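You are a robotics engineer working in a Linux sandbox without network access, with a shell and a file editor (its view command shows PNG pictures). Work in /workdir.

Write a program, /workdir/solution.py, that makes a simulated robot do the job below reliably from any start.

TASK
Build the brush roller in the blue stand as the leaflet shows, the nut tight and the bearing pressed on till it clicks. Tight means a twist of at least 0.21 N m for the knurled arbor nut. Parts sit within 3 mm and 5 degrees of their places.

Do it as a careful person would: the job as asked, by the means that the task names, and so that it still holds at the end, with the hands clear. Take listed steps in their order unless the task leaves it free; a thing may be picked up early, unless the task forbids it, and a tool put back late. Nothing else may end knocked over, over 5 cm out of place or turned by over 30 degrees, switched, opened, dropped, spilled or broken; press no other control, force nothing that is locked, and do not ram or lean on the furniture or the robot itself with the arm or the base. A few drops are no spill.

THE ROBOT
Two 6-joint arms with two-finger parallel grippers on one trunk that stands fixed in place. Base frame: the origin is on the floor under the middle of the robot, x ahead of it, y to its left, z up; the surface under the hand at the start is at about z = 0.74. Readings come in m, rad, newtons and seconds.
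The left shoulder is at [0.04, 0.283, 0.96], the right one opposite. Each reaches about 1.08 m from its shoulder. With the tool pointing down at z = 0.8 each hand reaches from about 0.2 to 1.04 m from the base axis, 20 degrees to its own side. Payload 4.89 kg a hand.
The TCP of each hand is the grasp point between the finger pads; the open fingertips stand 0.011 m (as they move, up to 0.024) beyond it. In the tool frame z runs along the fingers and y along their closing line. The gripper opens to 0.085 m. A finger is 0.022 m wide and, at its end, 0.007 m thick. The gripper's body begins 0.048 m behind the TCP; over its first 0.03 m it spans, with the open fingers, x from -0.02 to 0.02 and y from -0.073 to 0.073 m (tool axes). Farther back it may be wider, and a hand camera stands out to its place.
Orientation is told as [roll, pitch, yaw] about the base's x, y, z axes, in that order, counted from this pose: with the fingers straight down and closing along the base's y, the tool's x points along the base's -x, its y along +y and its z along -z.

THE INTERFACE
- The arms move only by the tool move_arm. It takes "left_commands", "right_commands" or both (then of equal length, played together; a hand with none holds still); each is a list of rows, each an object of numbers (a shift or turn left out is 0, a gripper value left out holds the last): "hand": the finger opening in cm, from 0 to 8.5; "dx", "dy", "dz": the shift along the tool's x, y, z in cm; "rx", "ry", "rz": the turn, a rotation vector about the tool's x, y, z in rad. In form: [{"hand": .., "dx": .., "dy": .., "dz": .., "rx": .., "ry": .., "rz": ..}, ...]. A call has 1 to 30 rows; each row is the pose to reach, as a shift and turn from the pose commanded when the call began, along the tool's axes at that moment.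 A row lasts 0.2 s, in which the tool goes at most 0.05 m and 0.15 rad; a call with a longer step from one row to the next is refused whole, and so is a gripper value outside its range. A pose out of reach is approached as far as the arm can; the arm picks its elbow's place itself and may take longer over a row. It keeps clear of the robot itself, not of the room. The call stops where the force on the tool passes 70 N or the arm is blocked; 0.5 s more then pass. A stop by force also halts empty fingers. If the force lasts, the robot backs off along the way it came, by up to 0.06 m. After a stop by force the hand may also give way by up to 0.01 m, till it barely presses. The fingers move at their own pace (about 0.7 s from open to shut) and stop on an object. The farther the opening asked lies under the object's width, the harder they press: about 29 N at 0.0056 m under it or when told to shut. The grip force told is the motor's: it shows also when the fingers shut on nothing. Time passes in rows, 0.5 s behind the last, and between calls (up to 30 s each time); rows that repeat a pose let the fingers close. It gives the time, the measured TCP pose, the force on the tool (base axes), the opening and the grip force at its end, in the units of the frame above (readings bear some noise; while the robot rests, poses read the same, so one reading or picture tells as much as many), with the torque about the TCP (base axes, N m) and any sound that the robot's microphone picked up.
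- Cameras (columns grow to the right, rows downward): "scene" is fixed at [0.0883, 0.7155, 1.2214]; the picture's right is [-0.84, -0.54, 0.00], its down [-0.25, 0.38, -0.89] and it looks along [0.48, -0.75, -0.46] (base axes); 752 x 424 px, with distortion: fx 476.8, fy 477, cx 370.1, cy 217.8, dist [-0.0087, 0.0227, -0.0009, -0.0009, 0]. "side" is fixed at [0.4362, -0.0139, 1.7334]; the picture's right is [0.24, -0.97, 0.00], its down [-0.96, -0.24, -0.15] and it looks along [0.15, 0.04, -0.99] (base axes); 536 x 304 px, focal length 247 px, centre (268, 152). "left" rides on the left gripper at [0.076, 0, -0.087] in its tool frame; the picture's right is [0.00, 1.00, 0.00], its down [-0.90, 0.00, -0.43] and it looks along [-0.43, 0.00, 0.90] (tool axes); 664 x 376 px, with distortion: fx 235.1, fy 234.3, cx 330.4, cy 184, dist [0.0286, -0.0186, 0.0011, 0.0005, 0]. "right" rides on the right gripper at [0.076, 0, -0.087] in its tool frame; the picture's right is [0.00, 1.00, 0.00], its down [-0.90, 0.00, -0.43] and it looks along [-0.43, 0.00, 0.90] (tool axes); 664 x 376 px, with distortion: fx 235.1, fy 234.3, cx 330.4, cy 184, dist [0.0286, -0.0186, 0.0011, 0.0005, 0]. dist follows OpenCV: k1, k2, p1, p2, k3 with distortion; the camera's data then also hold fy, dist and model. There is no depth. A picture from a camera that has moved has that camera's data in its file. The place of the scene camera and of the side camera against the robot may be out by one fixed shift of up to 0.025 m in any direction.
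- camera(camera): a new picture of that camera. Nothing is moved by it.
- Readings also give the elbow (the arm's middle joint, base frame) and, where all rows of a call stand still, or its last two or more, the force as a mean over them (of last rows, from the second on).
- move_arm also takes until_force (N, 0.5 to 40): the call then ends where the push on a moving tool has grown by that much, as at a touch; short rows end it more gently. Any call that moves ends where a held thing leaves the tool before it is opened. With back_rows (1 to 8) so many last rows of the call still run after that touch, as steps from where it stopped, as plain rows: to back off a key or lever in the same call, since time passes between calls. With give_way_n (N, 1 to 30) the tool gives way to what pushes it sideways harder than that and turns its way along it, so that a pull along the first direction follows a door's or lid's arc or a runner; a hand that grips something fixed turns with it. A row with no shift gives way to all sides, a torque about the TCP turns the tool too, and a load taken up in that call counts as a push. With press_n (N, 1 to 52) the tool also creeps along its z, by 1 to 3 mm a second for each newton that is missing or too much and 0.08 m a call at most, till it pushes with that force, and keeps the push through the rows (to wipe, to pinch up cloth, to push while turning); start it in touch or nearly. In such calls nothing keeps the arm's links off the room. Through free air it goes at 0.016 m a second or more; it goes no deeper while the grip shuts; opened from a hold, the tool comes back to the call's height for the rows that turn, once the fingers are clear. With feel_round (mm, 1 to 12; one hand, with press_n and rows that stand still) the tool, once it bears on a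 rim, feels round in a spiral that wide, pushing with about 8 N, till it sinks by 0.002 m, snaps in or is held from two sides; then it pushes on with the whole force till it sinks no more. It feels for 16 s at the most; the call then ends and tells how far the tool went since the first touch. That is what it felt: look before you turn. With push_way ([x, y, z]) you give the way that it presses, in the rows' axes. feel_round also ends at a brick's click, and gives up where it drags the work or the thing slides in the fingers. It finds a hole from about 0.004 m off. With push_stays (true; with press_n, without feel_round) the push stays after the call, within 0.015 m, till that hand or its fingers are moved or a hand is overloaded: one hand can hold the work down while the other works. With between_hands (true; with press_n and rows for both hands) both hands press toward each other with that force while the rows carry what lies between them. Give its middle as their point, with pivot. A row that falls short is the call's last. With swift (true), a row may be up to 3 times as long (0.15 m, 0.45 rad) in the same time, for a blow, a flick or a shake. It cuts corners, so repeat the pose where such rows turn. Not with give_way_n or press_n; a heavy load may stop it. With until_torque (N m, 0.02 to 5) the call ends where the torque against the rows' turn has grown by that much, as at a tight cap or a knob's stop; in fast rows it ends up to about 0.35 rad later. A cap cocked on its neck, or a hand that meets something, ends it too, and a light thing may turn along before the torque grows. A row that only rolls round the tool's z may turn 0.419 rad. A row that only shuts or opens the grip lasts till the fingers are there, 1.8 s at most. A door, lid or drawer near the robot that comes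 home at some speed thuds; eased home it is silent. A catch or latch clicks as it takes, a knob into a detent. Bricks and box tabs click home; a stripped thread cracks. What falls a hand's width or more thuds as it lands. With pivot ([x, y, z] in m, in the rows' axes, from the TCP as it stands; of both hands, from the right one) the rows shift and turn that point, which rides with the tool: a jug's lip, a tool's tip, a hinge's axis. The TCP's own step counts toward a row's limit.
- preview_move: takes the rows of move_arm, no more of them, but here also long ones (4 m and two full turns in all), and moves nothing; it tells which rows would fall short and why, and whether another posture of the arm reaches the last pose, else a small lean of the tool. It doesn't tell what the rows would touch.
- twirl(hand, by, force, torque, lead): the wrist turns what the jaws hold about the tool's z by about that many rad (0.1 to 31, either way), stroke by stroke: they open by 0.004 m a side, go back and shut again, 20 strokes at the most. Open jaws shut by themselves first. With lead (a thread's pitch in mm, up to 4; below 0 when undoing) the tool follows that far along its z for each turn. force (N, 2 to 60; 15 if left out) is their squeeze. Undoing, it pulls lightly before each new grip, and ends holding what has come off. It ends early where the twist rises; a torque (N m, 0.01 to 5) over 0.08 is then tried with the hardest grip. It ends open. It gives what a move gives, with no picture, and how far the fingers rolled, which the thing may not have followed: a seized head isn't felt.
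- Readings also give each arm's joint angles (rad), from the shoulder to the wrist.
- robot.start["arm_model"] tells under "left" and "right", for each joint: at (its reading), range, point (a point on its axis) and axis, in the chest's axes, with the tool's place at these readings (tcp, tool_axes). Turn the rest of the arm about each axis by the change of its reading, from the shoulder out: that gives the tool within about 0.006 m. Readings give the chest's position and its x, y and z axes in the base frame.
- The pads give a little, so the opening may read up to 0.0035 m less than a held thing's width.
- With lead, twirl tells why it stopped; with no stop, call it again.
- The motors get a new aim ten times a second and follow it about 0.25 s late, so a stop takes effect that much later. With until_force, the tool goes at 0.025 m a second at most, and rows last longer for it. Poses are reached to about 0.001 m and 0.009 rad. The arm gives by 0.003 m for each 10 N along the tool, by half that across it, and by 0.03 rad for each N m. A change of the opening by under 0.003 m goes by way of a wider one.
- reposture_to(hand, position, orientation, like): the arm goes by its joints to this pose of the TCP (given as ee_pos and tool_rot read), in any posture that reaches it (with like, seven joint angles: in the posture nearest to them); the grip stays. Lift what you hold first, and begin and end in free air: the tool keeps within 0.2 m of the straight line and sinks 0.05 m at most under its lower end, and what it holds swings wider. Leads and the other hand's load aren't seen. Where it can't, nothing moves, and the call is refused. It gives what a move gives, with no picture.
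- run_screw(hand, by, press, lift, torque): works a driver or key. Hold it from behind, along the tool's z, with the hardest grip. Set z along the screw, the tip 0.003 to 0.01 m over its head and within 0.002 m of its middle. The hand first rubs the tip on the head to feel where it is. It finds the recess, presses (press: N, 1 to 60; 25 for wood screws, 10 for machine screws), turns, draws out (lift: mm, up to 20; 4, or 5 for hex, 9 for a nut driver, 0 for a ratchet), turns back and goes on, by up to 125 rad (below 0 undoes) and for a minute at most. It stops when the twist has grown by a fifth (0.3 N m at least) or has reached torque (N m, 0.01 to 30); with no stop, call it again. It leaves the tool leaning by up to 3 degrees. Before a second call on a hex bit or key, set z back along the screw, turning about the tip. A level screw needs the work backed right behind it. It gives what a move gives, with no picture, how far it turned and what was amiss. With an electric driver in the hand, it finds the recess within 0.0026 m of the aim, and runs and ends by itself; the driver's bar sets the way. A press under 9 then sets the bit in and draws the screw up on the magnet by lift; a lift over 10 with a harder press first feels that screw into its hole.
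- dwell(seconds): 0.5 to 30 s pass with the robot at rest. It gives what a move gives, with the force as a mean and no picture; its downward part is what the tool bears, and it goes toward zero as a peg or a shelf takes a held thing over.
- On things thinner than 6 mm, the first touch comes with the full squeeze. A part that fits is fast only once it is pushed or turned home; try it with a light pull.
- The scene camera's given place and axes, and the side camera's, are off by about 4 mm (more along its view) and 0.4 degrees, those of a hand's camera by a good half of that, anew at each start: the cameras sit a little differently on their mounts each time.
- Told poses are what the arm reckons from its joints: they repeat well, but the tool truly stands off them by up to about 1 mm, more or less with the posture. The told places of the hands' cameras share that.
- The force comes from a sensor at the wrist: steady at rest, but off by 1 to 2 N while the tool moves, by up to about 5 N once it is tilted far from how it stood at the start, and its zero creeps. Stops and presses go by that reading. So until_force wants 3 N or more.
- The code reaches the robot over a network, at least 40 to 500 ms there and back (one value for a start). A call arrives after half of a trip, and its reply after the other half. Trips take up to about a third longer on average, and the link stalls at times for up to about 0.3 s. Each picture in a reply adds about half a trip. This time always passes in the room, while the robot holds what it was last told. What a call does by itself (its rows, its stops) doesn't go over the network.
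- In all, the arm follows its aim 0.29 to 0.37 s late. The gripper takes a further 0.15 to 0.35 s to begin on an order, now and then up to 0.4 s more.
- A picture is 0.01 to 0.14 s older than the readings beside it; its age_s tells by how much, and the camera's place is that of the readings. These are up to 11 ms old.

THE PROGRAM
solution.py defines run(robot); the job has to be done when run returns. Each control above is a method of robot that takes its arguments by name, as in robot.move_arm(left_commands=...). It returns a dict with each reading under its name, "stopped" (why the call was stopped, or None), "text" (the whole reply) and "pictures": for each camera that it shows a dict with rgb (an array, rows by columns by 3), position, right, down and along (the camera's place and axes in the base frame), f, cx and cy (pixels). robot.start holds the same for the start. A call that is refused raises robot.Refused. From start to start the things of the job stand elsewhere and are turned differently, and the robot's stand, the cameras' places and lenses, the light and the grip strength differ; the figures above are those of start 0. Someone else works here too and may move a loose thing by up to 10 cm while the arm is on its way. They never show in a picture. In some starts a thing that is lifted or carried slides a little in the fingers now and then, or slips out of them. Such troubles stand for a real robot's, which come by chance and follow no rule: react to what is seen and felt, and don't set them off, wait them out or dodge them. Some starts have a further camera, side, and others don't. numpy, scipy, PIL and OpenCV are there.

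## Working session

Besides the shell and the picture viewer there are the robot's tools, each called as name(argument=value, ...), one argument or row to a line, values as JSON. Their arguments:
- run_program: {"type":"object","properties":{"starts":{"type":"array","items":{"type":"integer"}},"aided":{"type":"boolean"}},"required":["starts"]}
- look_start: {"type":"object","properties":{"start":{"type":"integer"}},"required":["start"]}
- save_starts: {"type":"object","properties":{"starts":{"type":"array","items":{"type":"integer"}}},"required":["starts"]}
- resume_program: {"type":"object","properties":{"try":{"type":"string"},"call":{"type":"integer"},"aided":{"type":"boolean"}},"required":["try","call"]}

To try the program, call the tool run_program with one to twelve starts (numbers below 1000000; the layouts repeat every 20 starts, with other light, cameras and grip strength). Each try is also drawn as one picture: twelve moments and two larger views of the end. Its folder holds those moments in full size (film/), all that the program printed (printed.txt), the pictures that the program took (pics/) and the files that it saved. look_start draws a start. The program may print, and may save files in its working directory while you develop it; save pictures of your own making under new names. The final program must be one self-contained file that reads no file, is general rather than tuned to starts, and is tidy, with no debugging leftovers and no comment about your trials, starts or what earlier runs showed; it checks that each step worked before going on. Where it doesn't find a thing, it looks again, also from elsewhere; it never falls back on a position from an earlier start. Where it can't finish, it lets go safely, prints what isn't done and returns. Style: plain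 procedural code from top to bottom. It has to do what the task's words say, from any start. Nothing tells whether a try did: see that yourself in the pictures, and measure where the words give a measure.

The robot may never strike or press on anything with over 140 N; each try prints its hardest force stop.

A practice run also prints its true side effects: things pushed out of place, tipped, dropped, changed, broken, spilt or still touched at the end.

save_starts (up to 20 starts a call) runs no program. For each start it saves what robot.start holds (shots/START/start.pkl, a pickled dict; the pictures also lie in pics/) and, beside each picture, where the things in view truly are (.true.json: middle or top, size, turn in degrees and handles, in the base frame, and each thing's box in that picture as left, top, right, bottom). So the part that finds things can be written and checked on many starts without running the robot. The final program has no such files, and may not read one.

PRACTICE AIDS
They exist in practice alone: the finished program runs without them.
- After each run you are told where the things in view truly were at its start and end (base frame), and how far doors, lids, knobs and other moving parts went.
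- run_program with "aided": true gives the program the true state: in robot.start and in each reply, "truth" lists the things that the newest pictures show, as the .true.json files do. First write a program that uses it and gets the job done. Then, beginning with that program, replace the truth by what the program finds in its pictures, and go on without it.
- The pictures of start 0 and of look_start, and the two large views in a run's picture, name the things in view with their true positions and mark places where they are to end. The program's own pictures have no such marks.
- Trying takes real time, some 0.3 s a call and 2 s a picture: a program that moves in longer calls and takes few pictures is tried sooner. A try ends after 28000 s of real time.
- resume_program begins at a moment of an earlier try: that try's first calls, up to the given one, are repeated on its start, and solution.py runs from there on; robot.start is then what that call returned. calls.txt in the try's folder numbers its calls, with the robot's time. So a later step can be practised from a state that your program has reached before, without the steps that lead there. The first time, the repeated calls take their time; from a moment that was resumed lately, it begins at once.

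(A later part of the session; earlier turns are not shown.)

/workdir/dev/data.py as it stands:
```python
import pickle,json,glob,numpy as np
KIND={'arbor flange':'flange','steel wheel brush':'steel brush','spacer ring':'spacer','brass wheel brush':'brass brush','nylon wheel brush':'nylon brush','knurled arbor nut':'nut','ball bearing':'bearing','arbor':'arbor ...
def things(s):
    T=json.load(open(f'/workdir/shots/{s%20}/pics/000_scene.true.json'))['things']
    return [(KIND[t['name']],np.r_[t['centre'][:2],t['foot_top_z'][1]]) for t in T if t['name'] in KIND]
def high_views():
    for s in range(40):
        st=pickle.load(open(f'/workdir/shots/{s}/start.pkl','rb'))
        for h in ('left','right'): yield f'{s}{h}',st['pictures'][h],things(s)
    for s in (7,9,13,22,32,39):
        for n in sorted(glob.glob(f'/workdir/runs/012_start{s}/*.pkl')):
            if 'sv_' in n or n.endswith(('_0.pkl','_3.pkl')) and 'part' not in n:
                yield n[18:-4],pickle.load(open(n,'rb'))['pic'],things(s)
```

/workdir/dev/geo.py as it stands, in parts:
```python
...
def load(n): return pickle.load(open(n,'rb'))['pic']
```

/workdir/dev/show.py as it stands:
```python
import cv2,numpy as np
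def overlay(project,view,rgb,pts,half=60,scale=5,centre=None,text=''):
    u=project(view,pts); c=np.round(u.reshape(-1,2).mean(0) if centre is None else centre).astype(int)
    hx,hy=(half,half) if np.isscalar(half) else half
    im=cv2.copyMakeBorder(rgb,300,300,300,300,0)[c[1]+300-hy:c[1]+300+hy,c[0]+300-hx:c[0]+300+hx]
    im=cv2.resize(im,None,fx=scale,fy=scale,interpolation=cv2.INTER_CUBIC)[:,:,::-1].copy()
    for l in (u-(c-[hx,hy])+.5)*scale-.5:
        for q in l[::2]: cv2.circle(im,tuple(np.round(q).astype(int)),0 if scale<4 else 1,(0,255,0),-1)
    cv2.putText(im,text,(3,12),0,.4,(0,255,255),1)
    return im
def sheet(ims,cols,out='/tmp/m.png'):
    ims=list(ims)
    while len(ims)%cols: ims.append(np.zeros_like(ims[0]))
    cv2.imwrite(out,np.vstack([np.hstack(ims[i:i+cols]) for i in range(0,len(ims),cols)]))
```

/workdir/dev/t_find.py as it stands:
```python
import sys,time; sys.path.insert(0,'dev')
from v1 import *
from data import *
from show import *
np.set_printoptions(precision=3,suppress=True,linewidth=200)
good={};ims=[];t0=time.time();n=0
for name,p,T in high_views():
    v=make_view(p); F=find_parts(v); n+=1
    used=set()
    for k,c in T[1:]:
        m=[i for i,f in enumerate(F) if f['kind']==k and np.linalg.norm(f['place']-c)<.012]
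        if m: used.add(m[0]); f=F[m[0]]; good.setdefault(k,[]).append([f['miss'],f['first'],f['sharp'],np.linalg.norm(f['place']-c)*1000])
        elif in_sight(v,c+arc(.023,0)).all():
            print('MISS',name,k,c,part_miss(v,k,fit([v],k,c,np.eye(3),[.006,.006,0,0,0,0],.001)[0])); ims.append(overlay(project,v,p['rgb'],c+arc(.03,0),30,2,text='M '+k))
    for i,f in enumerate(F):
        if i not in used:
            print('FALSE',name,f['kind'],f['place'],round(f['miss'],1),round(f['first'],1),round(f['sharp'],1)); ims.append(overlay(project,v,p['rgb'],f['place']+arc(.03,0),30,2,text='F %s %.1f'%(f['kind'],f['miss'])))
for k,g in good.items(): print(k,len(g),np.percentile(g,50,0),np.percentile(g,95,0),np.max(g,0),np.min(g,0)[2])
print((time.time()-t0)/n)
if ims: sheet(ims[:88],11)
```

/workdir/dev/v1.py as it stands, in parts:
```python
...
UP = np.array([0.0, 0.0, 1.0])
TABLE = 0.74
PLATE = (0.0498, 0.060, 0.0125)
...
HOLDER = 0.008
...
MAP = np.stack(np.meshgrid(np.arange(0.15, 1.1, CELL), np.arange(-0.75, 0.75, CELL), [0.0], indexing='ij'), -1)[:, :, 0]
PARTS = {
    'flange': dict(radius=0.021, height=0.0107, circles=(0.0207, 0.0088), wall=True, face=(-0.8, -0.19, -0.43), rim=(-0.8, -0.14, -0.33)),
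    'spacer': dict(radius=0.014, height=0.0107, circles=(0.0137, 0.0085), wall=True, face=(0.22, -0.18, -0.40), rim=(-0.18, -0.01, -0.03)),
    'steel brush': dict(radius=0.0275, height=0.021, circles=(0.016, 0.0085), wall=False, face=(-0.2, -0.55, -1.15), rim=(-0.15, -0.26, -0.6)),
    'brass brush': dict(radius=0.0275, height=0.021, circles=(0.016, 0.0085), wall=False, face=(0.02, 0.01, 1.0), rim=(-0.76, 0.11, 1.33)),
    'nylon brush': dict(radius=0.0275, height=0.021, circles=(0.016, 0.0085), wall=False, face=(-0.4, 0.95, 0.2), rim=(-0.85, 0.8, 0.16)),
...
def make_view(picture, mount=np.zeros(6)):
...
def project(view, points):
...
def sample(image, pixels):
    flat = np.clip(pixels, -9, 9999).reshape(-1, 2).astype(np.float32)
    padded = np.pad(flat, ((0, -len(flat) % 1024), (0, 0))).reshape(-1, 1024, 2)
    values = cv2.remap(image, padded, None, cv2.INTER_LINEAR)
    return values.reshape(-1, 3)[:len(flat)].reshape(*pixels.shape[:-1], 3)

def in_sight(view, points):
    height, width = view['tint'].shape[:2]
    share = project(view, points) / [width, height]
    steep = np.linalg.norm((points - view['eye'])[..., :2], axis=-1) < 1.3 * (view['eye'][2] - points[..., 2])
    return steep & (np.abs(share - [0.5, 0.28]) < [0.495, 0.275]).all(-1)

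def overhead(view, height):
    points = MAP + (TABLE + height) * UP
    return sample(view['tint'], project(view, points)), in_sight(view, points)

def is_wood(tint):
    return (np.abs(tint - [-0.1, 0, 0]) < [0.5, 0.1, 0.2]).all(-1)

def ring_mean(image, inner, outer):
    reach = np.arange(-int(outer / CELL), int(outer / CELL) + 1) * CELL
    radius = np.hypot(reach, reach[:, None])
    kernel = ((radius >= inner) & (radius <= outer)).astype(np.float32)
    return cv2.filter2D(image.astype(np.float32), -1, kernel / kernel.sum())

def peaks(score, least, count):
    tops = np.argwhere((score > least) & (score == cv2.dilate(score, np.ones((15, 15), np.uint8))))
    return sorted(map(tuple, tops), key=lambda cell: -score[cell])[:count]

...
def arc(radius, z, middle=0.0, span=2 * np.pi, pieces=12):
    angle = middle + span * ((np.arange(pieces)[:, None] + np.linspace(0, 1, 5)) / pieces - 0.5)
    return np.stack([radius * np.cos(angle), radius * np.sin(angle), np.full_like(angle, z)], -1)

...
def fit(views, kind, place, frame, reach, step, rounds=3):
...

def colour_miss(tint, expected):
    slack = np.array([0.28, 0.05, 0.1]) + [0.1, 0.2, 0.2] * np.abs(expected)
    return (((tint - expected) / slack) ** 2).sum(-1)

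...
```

```bash
cd /workdir && python3 - <<'E'
s=open('dev/v1.py').read()
s=s[:s.index('def colour_miss')]
s+='''def colour_miss(tint, expected, kind=None):
    slack = np.array([0.28, 0.05, 0.1]) + [0.1, 0.2, 0.2] * np.abs(expected)
    return (((tint - expected) / slack) ** 2).sum(-1) * (0.4 if kind == 'bearing' else 1)

def part_miss(view, kind, place, frame=np.eye(3)):
    bore, face, rim = (sample(view['tint'], project(view, place + arc(radius, 0.0).reshape(-1, 3) @ frame.T)) for radius in (0.003, 0.0115, 0.0185))
    miss = colour_miss(face, PARTS[kind]['face'], kind).mean() + 0.5 * colour_miss(rim.mean(0), PARTS[kind]['rim'])
    return miss + 15 * max(0, bore[:, 0].mean() + (1.0 if kind == 'nut' else 0.3))

def find_parts(view):
    found = []
    for kind, part in PARTS.items():
        tint, seen = overhead(view, part['height'])
        crowded = 15 * np.maximum(0, 0.45 - ring_mean(is_wood(tint), 0.034, 0.042))
        miss = ring_mean(np.minimum(colour_miss(tint, part['face'], kind), 20), 0.010, 0.013) + crowded
        miss += 6 * np.maximum(ring_mean(tint[..., 0], 0, 0.005) + 1.3, 0) + 99 * (ring_mean(seen, 0, 0.02) < 0.99)
        for cell in peaks(-miss, -8, 6):
            place, _, sharp = fit([view], kind, MAP[cell] + (TABLE + part['height']) * UP, np.eye(3), [0.004, 0.004, 0, 0, 0, 0], 0.001, 2)
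            found.append(dict(kind=kind, place=place, sharp=sharp, miss=part_miss(view, kind, place) + crowded[cell] + 5 * max(0, 4 - sharp)))
    kept = []
    for part in sorted(found, key=lambda part: part['miss']):
        if part['miss'] < 5 and all(np.linalg.norm(part['place'] - other['place']) > 0.025 for other in kept):
            kept.append(part)
    return kept

def merged(views, height, test):
    maps = [overhead(view, height) for view in views]
    count = sum(seen.astype(np.float32) for _, seen in maps)
    return sum(test(tint) * seen.astype(np.float32) for tint, seen in maps) / np.maximum(count, 1)

def seeing(views, place):
    return [view for view in views if in_sight(view, place + arc(0.025, 0.0)).all()]

def find_stand(views):
    blue = merged(views, PLATE[2], lambda tint: (tint[..., 1] < -0.55) & (tint[..., 2] < -0.8))
    wood = merged(views, PLATE[2], is_wood)
    score = np.minimum(ring_mean(blue, 0.036, 0.05), 0.7) + ring_mean(wood, 0.085, 0.1) - ring_mean(wood, 0, 0.055)
    fits = []
    for cell in peaks(score, 0.8, 2):
        place = MAP[cell] + TABLE * UP
        near = seeing(views, place)
        if near:
            place, frame, _ = fit(near, 'stand', place, np.eye(3), [0.016, 0.016, 0, 0, 0, np.pi / 2], 0.002, 1)
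            fits.append(fit(near, 'stand', place, frame, [0.003, 0.003, 0, 0, 0, 0.05], 0.001, 2) + (score[cell],))
    return max(fits, key=lambda found: found[2], default=None)

def find_arbor(views):
    grey = merged(views, HOLDER, lambda tint: (np.abs(tint[..., 1:] - [-0.2, -0.42]) < [0.16, 0.28]).all(-1))
    score = ring_mean(grey, 0, 0.026) + ring_mean(merged(views, HOLDER, is_wood), 0.04, 0.05)
    fits = []
    for cell in peaks(score, 1.0, 6):
        place = MAP[cell] + (TABLE + HOLDER) * UP
        near = seeing(views, place)
        if near:
            fits.append(fit(near, 'arbor', place, np.eye(3), [0.014, 0.014, 0, 0, 0, 0], 0.001, 2) + (score[cell],))
    return sorted(fits, key=lambda found: -found[2])
'''
open('dev/v1.py','w').write(s)
s=open('dev/t_find.py').read()
s=s.replace("F=find_parts(v);","a=T[0][1]; F=[f for f in find_parts(v) if np.abs(f['place']-a)[:2].max()>.04 and (np.abs(f['place']-a+[.07,.16,0])[:2]>[.055,.065]).any()];").replace("f['first']","0")
open('dev/t_find.py','w').write(s)
E
cat > dev/t_find2.py <<'E'
import sys,time; sys.path.insert(0,'dev')
from v1 import *
from data import *
np.set_printoptions(precision=1,suppress=True,linewidth=200)
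groups={}
for name,p,T in high_views():
    if 'start' in name and 'sv_' not in name: continue
    groups.setdefault(name.split('/')[0].replace('left','').replace('right',''),([],T))[0].append(make_view(p))
for g,(V,T) in groups.items():
    t=time.time(); a=T[0][1]; s=find_stand(V); t1=time.time(); A=find_arbor(V)
    print(g,'stand',None if s is None else ((s[0]-a+[.07,.16,0])[:2]*1000,round(np.degrees(np.arctan2(s[1][1,0],s[1][0,0])),1),round(s[2],1),round(s[3],2)),'arbor',[((x[0]-a)[:2]*1000,round(x[2],1),round(x[3],2)) for x in A[:2]],round(t1-t,1),round(time.time()-t1,1))
E
(python3 dev/t_find.py | tail -60) > /tmp/a.txt & python3 dev/t_find2.py | sed 's/np.float[0-9]*//g; s/array//g'; wait; cat /tmp/a.txt
```

```text
0 stand (([-1.7, -0.3]), (0.0), (3.5), (1.57)) arbor [(([0., 0.]), (3.7), (1.91)), (([-179.,  183.]), (1.7), (1.64))] 2.2 0.4
1 stand (([1.3, 0. ]), (0.0), (4.3), (1.52)) arbor [(([-2.7, -1.7]), (4.0), (1.99)), (([  8.7, 127.7]), (2.1), (1.53))] 1.6 0.4
2 stand (([1., 3.]), (0.0), (4.1), (1.6)) arbor [(([-5.7,  2. ]), (4.0), (2.0)), (([-210.7, -249. ]), (1.6), (1.63))] 1.7 0.3
3 stand (([ 0.7, -1.3]), (0.0), (4.1), (1.58)) arbor [(([-0.3, -1. ]), (3.1), (1.89)), (([-95., 260.]), (2.2), (1.59))] 1.7 0.4
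4 stand (([3.3, 1.7]), (0.5), (3.7), (1.17)) arbor [(([-71., 223.]), (1.8), (1.4)), (([-71., 223.]), (1.8), (1.4))] 1.6 0.3
5 stand None arbor [(([-240.3,  -84.7]), (1.5), (1.38)), (([-240. ,  -84.7]), (1.5), (1.38))] 0.2 0.4
6 stand (([ 0.7, -0.7]), (0.0), (4.6), (1.69)) arbor [(([-0.3, -0.7]), (4.1), (1.97)), (([-157.7, -289.7]), (1.5), (1.62))] 3.2 0.4
7 stand (([-0.3,  0.7]), (0.5), (4.1), (1.46)) arbor [(([-1. ,  0.3]), (4.0), (1.99)), (([-118.3,  103. ]), (2.7), (1.52))] 1.6 0.3
8 stand (([-1.7, -1.3]), (0.5), (3.6), (1.58)) arbor [(([ 3.3, -3.3]), (3.3), (1.84)), (([  62. , -235.3]), (1.5), (1.68))] 1.8 0.3
9 stand (([3., 1.]), (1.0), (3.8), (1.61)) arbor [(([ 2.7, -1.3]), (4.6), (1.9)), (([-182.7, -461. ]), (4.1), (1.64))] 1.6 0.4
10 stand (([ 0.6, -1.3]), (1.4), (3.7), (1.25)) arbor [(([-201.3,    3.3]), (2.2), (1.58)), (([-201.3,    3.3]), (2.1), (1.58))] 1.6 0.4
11 stand (([ 0. , -0.3]), (0.5), (3.9), (1.45)) arbor [(([-1. ,  0.7]), (5.0), (1.98)), (([-263. , -188.3]), (1.6), (1.57))] 1.8 0.4
12 stand (([ 5. , -0.7]), (0.0), (3.9), (1.48)) arbor [(([-0.3, -0.3]), (4.4), (1.68)), (([-165.,   60.]), (2.2), (1.54))] 1.0 0.3
13 stand (([1.3, 1.3]), (0.5), (4.3), (1.27)) arbor [(([-101.7,   62. ]), (2.3), (1.63)), (([-102. ,   61.7]), (2.3), (1.63))] 1.4 0.3
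14 stand (([-1.7,  0. ]), (0.0), (3.4), (1.13)) arbor [(([-77., 153.]), (2.4), (1.65)), (([-105.3,  162.7]), (1.8), (1.65))] 1.5 0.4
15 stand (([1.7, 6. ]), (0.0), (3.4), (1.58)) arbor [(([-0.3,  0. ]), (3.1), (1.94)), (([-217. ,  -88.7]), (2.2), (1.36))] 1.8 0.4
16 stand (([2.7, 2. ]), (0.0), (3.2), (1.55)) arbor [(([-1.3,  4.3]), (3.0), (1.99)), (([-169., -263.]), (1.5), (1.52))] 1.6 0.4
17 stand (([-0.3,  4.3]), (0.5), (4.1), (1.57)) arbor [(([-8.,  0.]), (4.9), (1.96)), (([-8.,  0.]), (4.9), (1.96))] 1.6 0.3
18 stand (([ 0. , -1.7]), (0.0), (4.0), (1.63)) arbor [(([-1.,  0.]), (3.9), (1.96)), (([-36.3, 127.7]), (1.7), (1.61))] 1.8 0.3
19 stand (([-0.7, -1.3]), (0.0), (4.9), (1.62)) arbor [(([-5. , -2.3]), (3.8), (2.0)), (([-178.,  155.]), (2.0), (1.59))] 1.9 0.4
20 stand (([ 2.3, -1. ]), (0.0), (3.6), (1.57)) arbor [(([1.3, 0. ]), (3.2), (1.82)), (([-178.,  184.]), (1.6), (1.65))] 1.9 0.4
21 stand (([2., 0.]), (0.5), (4.3), (1.24)) arbor [(([-231. ,  -55.3]), (1.5), (1.58)), (([-231. ,  -55.3]), (1.5), (1.58))] 1.8 0.5
22 stand (([ 1.7, -2.7]), (0.0), (3.6), (1.63)) arbor [(([ 1. , -6.7]), (2.3), (1.64)), (([-232.7, -229.7]), (1.7), (1.63))] 1.8 0.4
23 stand (([-3.,  1.]), (0.0), (4.4), (1.6)) arbor [(([-4.3,  2.3]), (4.0), (1.97)), (([-98., 290.]), (2.1), (1.58))] 2.4 0.3
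24 stand (([-1.7,  0.3]), (0.0), (2.9), (1.51)) arbor [(([-69.7, 215.7]), (1.8), (1.38)), (([-69.7, 215.7]), (1.8), (1.38))] 1.7 0.3
25 stand (([ 0.7, -0.7]), (1.0), (3.9), (1.67)) arbor [(([-243. ,  -92.3]), (1.4), (1.36)), (([-243. ,  -92.3]), (1.4), (1.36))] 2.0 0.5
26 stand (([-0.7,  0. ]), (0.5), (3.9), (1.59)) arbor [(([-2., -2.]), (2.8), (1.87)), (([-2., -2.]), (2.8), (1.87))] 2.1 0.6
27 stand (([0.7, 2.3]), (0.5), (3.9), (1.5)) arbor [(([-3.3,  2.3]), (3.9), (1.99)), (([-129.,  122.]), (2.8), (1.52))] 2.0 0.4
28 stand (([-1. , -2.3]), (0.0), (4.5), (1.55)) arbor [(([-6. , -2.3]), (4.5), (1.9)), (([-160. ,   28.7]), (1.5), (1.58))] 2.1 0.6
29 stand (([-0.3,  2. ]), (0.5), (4.0), (1.67)) arbor [(([-3. ,  1.3]), (4.6), (1.95)), (([-3. ,  1.3]), (4.6), (1.95))] 1.4 0.5
30 stand (([1., 0.]), (0.5), (3.7), (1.59)) arbor [(([-1.3,  0. ]), (3.4), (1.95)), (([-178.7,  -24.3]), (1.6), (1.62))] 1.9 0.4
31 stand (([0.3, 0. ]), (0.0), (3.8), (1.4)) arbor [(([-0.3, -2. ]), (3.9), (1.99)), (([  51.7, -177.7]), (3.0), (1.69))] 1.7 0.3
32 stand (([ 1.3, -0.7]), (0.0), (3.6), (1.35)) arbor [(([-1.3,  1. ]), (4.0), (1.57)), (([-173. ,   66.7]), (2.4), (1.56))] 0.9 0.3
33 stand (([ 0.3, -0.7]), (-0.5), (4.2), (1.47)) arbor [(([-1. , -1.3]), (4.6), (1.76)), (([-210.,  -31.]), (1.6), (1.63))] 1.7 0.4
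34 stand (([1.7, 1.7]), (0.0), (4.2), (1.28)) arbor [(([-181.3, -114.7]), (2.1), (1.56)), (([-183.7, -115. ]), (2.1), (1.56))] 1.7 0.5
35 stand (([ 1. , -1.3]), (0.0), (3.6), (1.55)) arbor [(([-113. ,  -34.7]), (2.5), (1.6)), (([-113. ,  -34.7]), (2.5), (1.6))] 1.9 0.4
36 stand (([4. , 1.3]), (0.0), (3.8), (1.52)) arbor [(([-124.3,   -1.7]), (2.2), (1.38)), (([-182.7, -276. ]), (1.6), (1.51))] 1.7 0.3
37 stand (([4. , 0.3]), (0.0), (4.2), (1.61)) arbor [(([-4.3, -0.7]), (4.1), (1.98)), (([-195.3, -173. ]), (1.4), (1.64))] 1.8 0.4
38 stand (([ 0.3, -0.3]), (0.0), (3.6), (1.63)) arbor [(([-1.7, -0.7]), (3.8), (1.99)), (([-36. , 128.7]), (1.6), (1.6))] 1.8 0.3
39 stand (([ 3.7, -2. ]), (0.0), (3.8), (1.47)) arbor [(([-170. ,  173.7]), (1.7), (1.64)), (([-170. ,  173.7]), (1.7), (1.64))] 0.9 0.3
start7 stand (([-0.7,  0.3]), (0.5), (3.9), (1.51)) arbor [(([-2.3,  0.3]), (2.3), (1.85)), (([111.3, -70. ]), (1.9), (1.58))] 2.0 0.6
start9 stand (([3.7, 0. ]), (0.5), (3.5), (1.61)) arbor [(([-81. ,  91.7]), (3.0), (1.6)), (([-81. ,  91.7]), (3.0), (1.6))] 2.5 0.7
start13 stand (([0., 1.]), (0.0), (4.2), (1.6)) arbor [(([1. , 1.3]), (2.3), (1.88)), (([-206.7,  -38. ]), (1.6), (1.63))] 2.1 0.8
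start22 stand (([ 1.7, -2.7]), (0.0), (3.5), (1.65)) arbor [(([2., 0.]), (2.1), (1.81)), (([  31.3, -239.7]), (1.6), (1.66))] 2.5 0.8
start32 stand (([ 0. , -0.3]), (0.0), (3.8), (1.67)) arbor [(([0.3, 0.3]), (3.8), (1.96)), (([80. , 55.3]), (1.8), (1.62))] 2.3 0.8
start39 stand (([2.7, 7. ]), (0.5), (3.2), (1.58)) arbor [(([ -8. , -14.3]), (3.5), (1.98)), (([-173. ,  157.3]), (1.8), (1.62))] 3.4 0.6
MISS 0left bearing [ 0.689 -0.024  0.75 ] 4.114744277198138
MISS start7/cal_right_0 nylon brush [ 0.592 -0.069  0.761] 5.114350458339794
MISS start7/cal_right_3 nylon brush [ 0.592 -0.069  0.761] 11.308035703857827
MISS start9/cal_right_3 nut [ 0.647 -0.178  0.754] 7.955032820692295
MISS start13/cal_left_3 bearing [0.613 0.003 0.75 ] 6.057365717048553
flange 131 [0.419 0.    4.363 2.445] [2.272 0.    5.528 5.569] [ 4.275  0.     6.079 10.923] 3.3095647243740585
steel brush 66 [0.404 0.    4.639 3.009] [1.613 0.    5.679 5.678] [3.542 0.    6.681 7.063] 3.6743493238826375
spacer 122 [0.153 0.    6.078 2.556] [0.585 0.    7.248 6.942] [4.722 0.    7.72  9.302] 4.436485430133105
nylon brush 70 [0.934 0.    4.924 2.345] [2.165 0.    6.008 4.938] [3.204 0.    6.592 7.732] 3.821469597384551
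nut 56 [0.505 0.    4.356 2.539] [2.617 0.    5.751 5.405] [3.393 0.    6.59  6.741] 3.5411863902743157
bearing 89 [0.738 0.    4.995 2.667] [3.051 0.    7.005 5.776] [4.735 0.    8.002 8.353] 3.9015635893251246
brass brush 68 [0.739 0.    6.432 2.483] [1.521 0.    7.757 4.971] [2.166 0.    8.105 6.96 ] 5.143134816057238
0.8616524756844364
```

```bash
cd /workdir && cat > dev/t_reach.py <<'E'
import sys,pickle; sys.path.insert(0,'dev')
from v1 import *
from data import *
np.set_printoptions(precision=3,suppress=True,linewidth=200)
st=pickle.load(open('shots/0/start.pkl','rb'))
print(st.keys()); 
for h in ('left','right'): print(st['arm_model'][h])
for s in range(0,40,3):
    q=pickle.load(open(f'shots/{s}/start.pkl','rb')); print(s,q['chest position'],q['left_ee_pos'],q['right_ee_pos'],q['left_tool_rot'],q['arm_model']['left']['joints'][0]['point'] if 'joints' in q['arm_model']['left'] else '')
E
python3 dev/t_reach.py
```

```text
dict_keys(['stopped', 'text', 'time', 'left_ee_pos', 'left_tool_rot', 'left_contact_force', 'left_ft_torque', 'left_gripper_width', 'left_gripper_force', 'left_joint angles', 'left_elbow', 'right_ee_pos', 'right_tool_rot', 'right_contact_force', 'right_ft_torque', 'right_gripper_width', 'right_gripper_force', 'right_joint angles', 'right_elbow', 'chest position', 'chest axes', 'pictures', 'arm_model'])
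{'at': [0.14294, 0.12322, 0.0, 1.67342, 1.79594, 1.57027, 0.14294], 'range': [[-2.96706, 2.96706], [-1.65806, 1.95477], [0.0, 0.0], [0.03491, 2.86234], [-1.15192, 4.76475], [-2.96706, 2.96706], [-3.05433, 3.05433]], 'point': [[0.06, 0.42, 0.0], [0.0404, 0.2834, 0.0], [0.0404, 0.2834, 0.0], [0.1107, 0.4056, 0.4218], [0.4889, 0.3512, 0.334], [0.4708, 0.2255, 0.334], [0.5697, 0.2112, 0.2339]], 'axis': [[0.0, 0.0, -1.0], [0.1424, 0.9898, 0.0], [0.0, 0.0, 0.0], [0.1424, 0.9898, 0.0], [-0.1424, -0.9898, 0.0], [0.9898, -0.1424, -0.0007], [0.0008, 0.0004, 1.0]], 'slides': [False, False, False, False, False, False, False], 'tcp': [0.5696, 0.2112, 0.0918], 'tool_axes': [[-1.0, 0.0, 0.0008], [0.0, 1.0, -0.0004], [-0.0008, -0.0004, -1.0]]}
{'at': [0.13212, 0.06109, 0.0, 1.65143, 1.71199, 1.57027, 0.13142], 'range': [[-2.96706, 2.96706], [-1.65806, 1.95477], [0.0, 0.0], [0.03491, 2.86234], [-1.15192, 4.76475], [-2.96706, 2.96706], [-3.05433, 3.05433]], 'point': [[0.06, -0.42, 0.0], [0.0418, -0.2832, 0.0], [0.0418, -0.2832, 0.0], [0.0848, -0.4096, 0.4242], [0.4695, -0.3585, 0.3688], [0.4528, -0.2326, 0.3688], [0.5518, -0.2194, 0.2687]], 'axis': [[0.0, 0.0, 1.0], [-0.1317, 0.9913, 0.0], [0.0, 0.0, 0.0], [-0.1317, 0.9913, 0.0], [0.1317, -0.9913, 0.0], [-0.9913, -0.1317, 0.0007], [-0.0007, 0.0003, -1.0]], 'slides': [False, False, False, False, False, False, False], 'tcp': [0.5517, -0.2194, 0.1267], 'tool_axes': [[-1.0, -0.0007, 0.0007], [-0.0007, 1.0, 0.0003], [-0.0007, 0.0003, -1.0]]}
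0 [-0.0002, -0.0, 0.96] [0.5694, 0.2112, 1.0519] [0.5519, -0.2196, 1.0866] [0.0, 0.0, 0.0] 
3 [0.0001, -0.0001, 0.9601] [0.603, 0.2105, 1.0673] [0.5882, -0.2644, 1.098] [0.0, -0.002, 0.0] 
6 [0.0, -0.0001, 0.9599] [0.6288, 0.2607, 1.076] [0.5955, -0.3827, 1.0486] [-0.002, 0.0, 0.0] 
9 [-0.0001, -0.0001, 0.9599] [0.5332, 0.1732, 1.0141] [0.6045, -0.2326, 1.0959] [0.0, 0.0, 0.0] 
12 [-0.0, -0.0001, 0.9601] [0.5527, 0.0934, 1.0839] [0.4553, -0.4175, 1.0799] [0.0, 0.0, 0.002] 
15 [0.0002, -0.0001, 0.96] [0.542, 0.1433, 1.0936] [0.5759, -0.2914, 1.1014] [0.0, 0.0, 0.002] 
18 [-0.0001, 0.0, 0.9599] [0.6203, 0.2024, 1.0188] [0.534, -0.2735, 1.0726] [0.0, -0.002, -0.003] 
21 [0.0, -0.0, 0.9601] [0.5013, 0.2506, 1.0778] [0.5111, -0.2304, 1.0853] [0.0, 0.0, 0.0] 
24 [-0.0001, -0.0001, 0.9598] [0.55, 0.107, 1.0261] [0.6132, -0.3536, 1.0245] [0.0, 0.0, 0.0] 
27 [-0.0, 0.0001, 0.9598] [0.6279, 0.3456, 1.064] [0.5134, -0.2236, 1.0932] [0.0, 0.0, 0.0] 
30 [-0.0, 0.0001, 0.9601] [0.6446, 0.0571, 1.0155] [0.5872, -0.3632, 1.0813] [0.0, 0.0, 0.001] 
33 [-0.0001, 0.0001, 0.96] [0.6149, 0.2393, 1.0028] [0.5209, -0.2069, 1.0973] [0.0, 0.0, 0.0] 
36 [0.0001, -0.0001, 0.9601] [0.5453, 0.127, 1.0711] [0.614, -0.3598, 1.008] [-0.001, -0.003, 0.002] 
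39 [-0.0001, 0.0001, 0.9601] [0.5197, 0.2113, 1.0352] [0.6121, -0.3277, 1.0266] [0.0, 0.0, 0.002] 
```

```bash
cd /workdir && python3 - <<'E'
import sys; sys.path.insert(0,'dev')
from data import *
R=[]
for s in range(20):
    T=things(s); a=T[0][1]; st=a[:2]-[.07,.16]
    for k,c in T:
        d=[np.hypot(c[0]-.06,c[1]-y) for y in (.42,-.42)]
        R.append((min(d),s,k,c[:2],np.round(d,3),round(np.linalg.norm(c[:2]-st),3)))
    print(s,'stand',st.round(3),[round(np.hypot(st[0]-.06,st[1]-y),3) for y in (.42,-.42)],'nearest to stand',sorted((r[5],r[2]) for r in R if r[1]==s)[:2])
for r in sorted(R,key=lambda r:-r[0])[:14]: print(r)
print(sorted(R,key=lambda r:r[0])[:3])
E
```

```text
0 stand [0.6  0.05] [np.float64(0.655), np.float64(0.716)] nearest to stand [(np.float64(0.116), 'bearing'), (np.float64(0.136), 'brass brush')]
1 stand [0.65 0.1 ] [np.float64(0.671), np.float64(0.786)] nearest to stand [(np.float64(0.095), 'bearing'), (np.float64(0.152), 'steel brush')]
2 stand [0.65 0.1 ] [np.float64(0.671), np.float64(0.786)] nearest to stand [(np.float64(0.119), 'flange'), (np.float64(0.145), 'brass brush')]
3 stand [0.6  0.05] [np.float64(0.655), np.float64(0.716)] nearest to stand [(np.float64(0.113), 'nylon brush'), (np.float64(0.158), 'bearing')]
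4 stand [0.65 0.  ] [np.float64(0.724), np.float64(0.724)] nearest to stand [(np.float64(0.093), 'steel brush'), (np.float64(0.127), 'brass brush')]
5 stand [0.7  0.05] [np.float64(0.739), np.float64(0.794)] nearest to stand [(np.float64(0.127), 'nut'), (np.float64(0.139), 'flange')]
6 stand [0.6 0.1] [np.float64(0.628), np.float64(0.75)] nearest to stand [(np.float64(0.124), 'spacer'), (np.float64(0.154), 'brass brush')]
7 stand [0.65 0.1 ] [np.float64(0.671), np.float64(0.786)] nearest to stand [(np.float64(0.078), 'steel brush'), (np.float64(0.175), 'arbor')]
8 stand [0.6  0.05] [np.float64(0.655), np.float64(0.716)] nearest to stand [(np.float64(0.14), 'bearing'), (np.float64(0.149), 'flange')]
9 stand [0.65 0.05] [np.float64(0.696), np.float64(0.754)] nearest to stand [(np.float64(0.113), 'bearing'), (np.float64(0.157), 'brass brush')]
10 stand [ 0.65 -0.05] [np.float64(0.754), np.float64(0.696)] nearest to stand [(np.float64(0.114), 'flange'), (np.float64(0.139), 'brass brush')]
11 stand [0.6 0. ] [np.float64(0.684), np.float64(0.684)] nearest to stand [(np.float64(0.101), 'brass brush'), (np.float64(0.109), 'flange')]
12 stand [ 0.65 -0.05] [np.float64(0.754), np.float64(0.696)] nearest to stand [(np.float64(0.164), 'bearing'), (np.float64(0.172), 'brass brush')]
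13 stand [0.65 0.1 ] [np.float64(0.671), np.float64(0.786)] nearest to stand [(np.float64(0.08), 'spacer'), (np.float64(0.104), 'bearing')]
14 stand [0.65 0.1 ] [np.float64(0.671), np.float64(0.786)] nearest to stand [(np.float64(0.113), 'flange'), (np.float64(0.118), 'spacer')]
15 stand [0.6  0.05] [np.float64(0.655), np.float64(0.716)] nearest to stand [(np.float64(0.109), 'spacer'), (np.float64(0.127), 'steel brush')]
16 stand [0.65 0.  ] [np.float64(0.724), np.float64(0.724)] nearest to stand [(np.float64(0.141), 'brass brush'), (np.float64(0.143), 'steel brush')]
17 stand [0.6  0.05] [np.float64(0.655), np.float64(0.716)] nearest to stand [(np.float64(0.135), 'flange'), (np.float64(0.154), 'flange')]
18 stand [0.6 0.1] [np.float64(0.628), np.float64(0.75)] nearest to stand [(np.float64(0.169), 'spacer'), (np.float64(0.175), 'arbor')]
19 stand [0.6  0.15] [np.float64(0.604), np.float64(0.785)] nearest to stand [(np.float64(0.109), 'flange'), (np.float64(0.133), 'bearing')]
(np.float64(0.8873111066587637), 5, 'steel brush', array([ 0.871, -0.06 ]), array([0.942, 0.887]), np.float64(0.203))
(np.float64(0.8681025285068578), 12, 'spacer', array([0.841, 0.041]), array([0.868, 0.907]), np.float64(0.212))
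(np.float64(0.8680489617527344), 5, 'flange', array([0.838, 0.035]), array([0.868, 0.901]), np.float64(0.139))
(np.float64(0.8676802406416778), 7, 'brass brush', array([0.822, 0.005]), array([0.868, 0.873]), np.float64(0.196))
(np.float64(0.8585813881048202), 13, 'steel brush', array([ 0.839, -0.059]), array([0.914, 0.859]), np.float64(0.247))
(np.float64(0.8544003745317531), 5, 'spacer', array([0.86, 0.12]), array([0.854, 0.965]), np.float64(0.175))
(np.float64(0.842128849998621), 14, 'bearing', array([ 0.83 , -0.079]), array([0.918, 0.842]), np.float64(0.254))
(np.float64(0.8408685985336829), 9, 'spacer', array([0.818, 0.056]), array([0.841, 0.895]), np.float64(0.168))
(np.float64(0.8333690659005768), 16, 'brass brush', array([0.79 , 0.018]), array([0.833, 0.851]), np.float64(0.141))
(np.float64(0.827887069593432), 8, 'spacer', array([0.806, 0.061]), array([0.828, 0.888]), np.float64(0.206))
(np.float64(0.8261839988767635), 15, 'flange', array([0.784, 0.022]), array([0.826, 0.848]), np.float64(0.186))
(np.float64(0.8211705060460952), 4, 'flange', array([0.82 , 0.109]), array([0.821, 0.926]), np.float64(0.202))
(np.float64(0.8171566557276517), 13, 'nut', array([0.808, 0.091]), array([0.817, 0.906]), np.float64(0.158))
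(np.float64(0.8115331170075563), 18, 'steel brush', array([0.755, 0.001]), array([0.812, 0.813]), np.float64(0.184))
[(np.float64(0.39437038428360716), 6, 'steel brush', array([ 0.442, -0.322]), array([0.835, 0.394]), np.float64(0.451)), (np.float64(0.41488914181983605), 8, 'nylon brush', array([ 0.397, -0.178]), array([0.686, 0.415]), np.float64(0.305)), (np.float64(0.4281973843918246), 0, 'flange', array([0.488, 0.407]), array([0.428, 0.931]), np.float64(0.374))]
```

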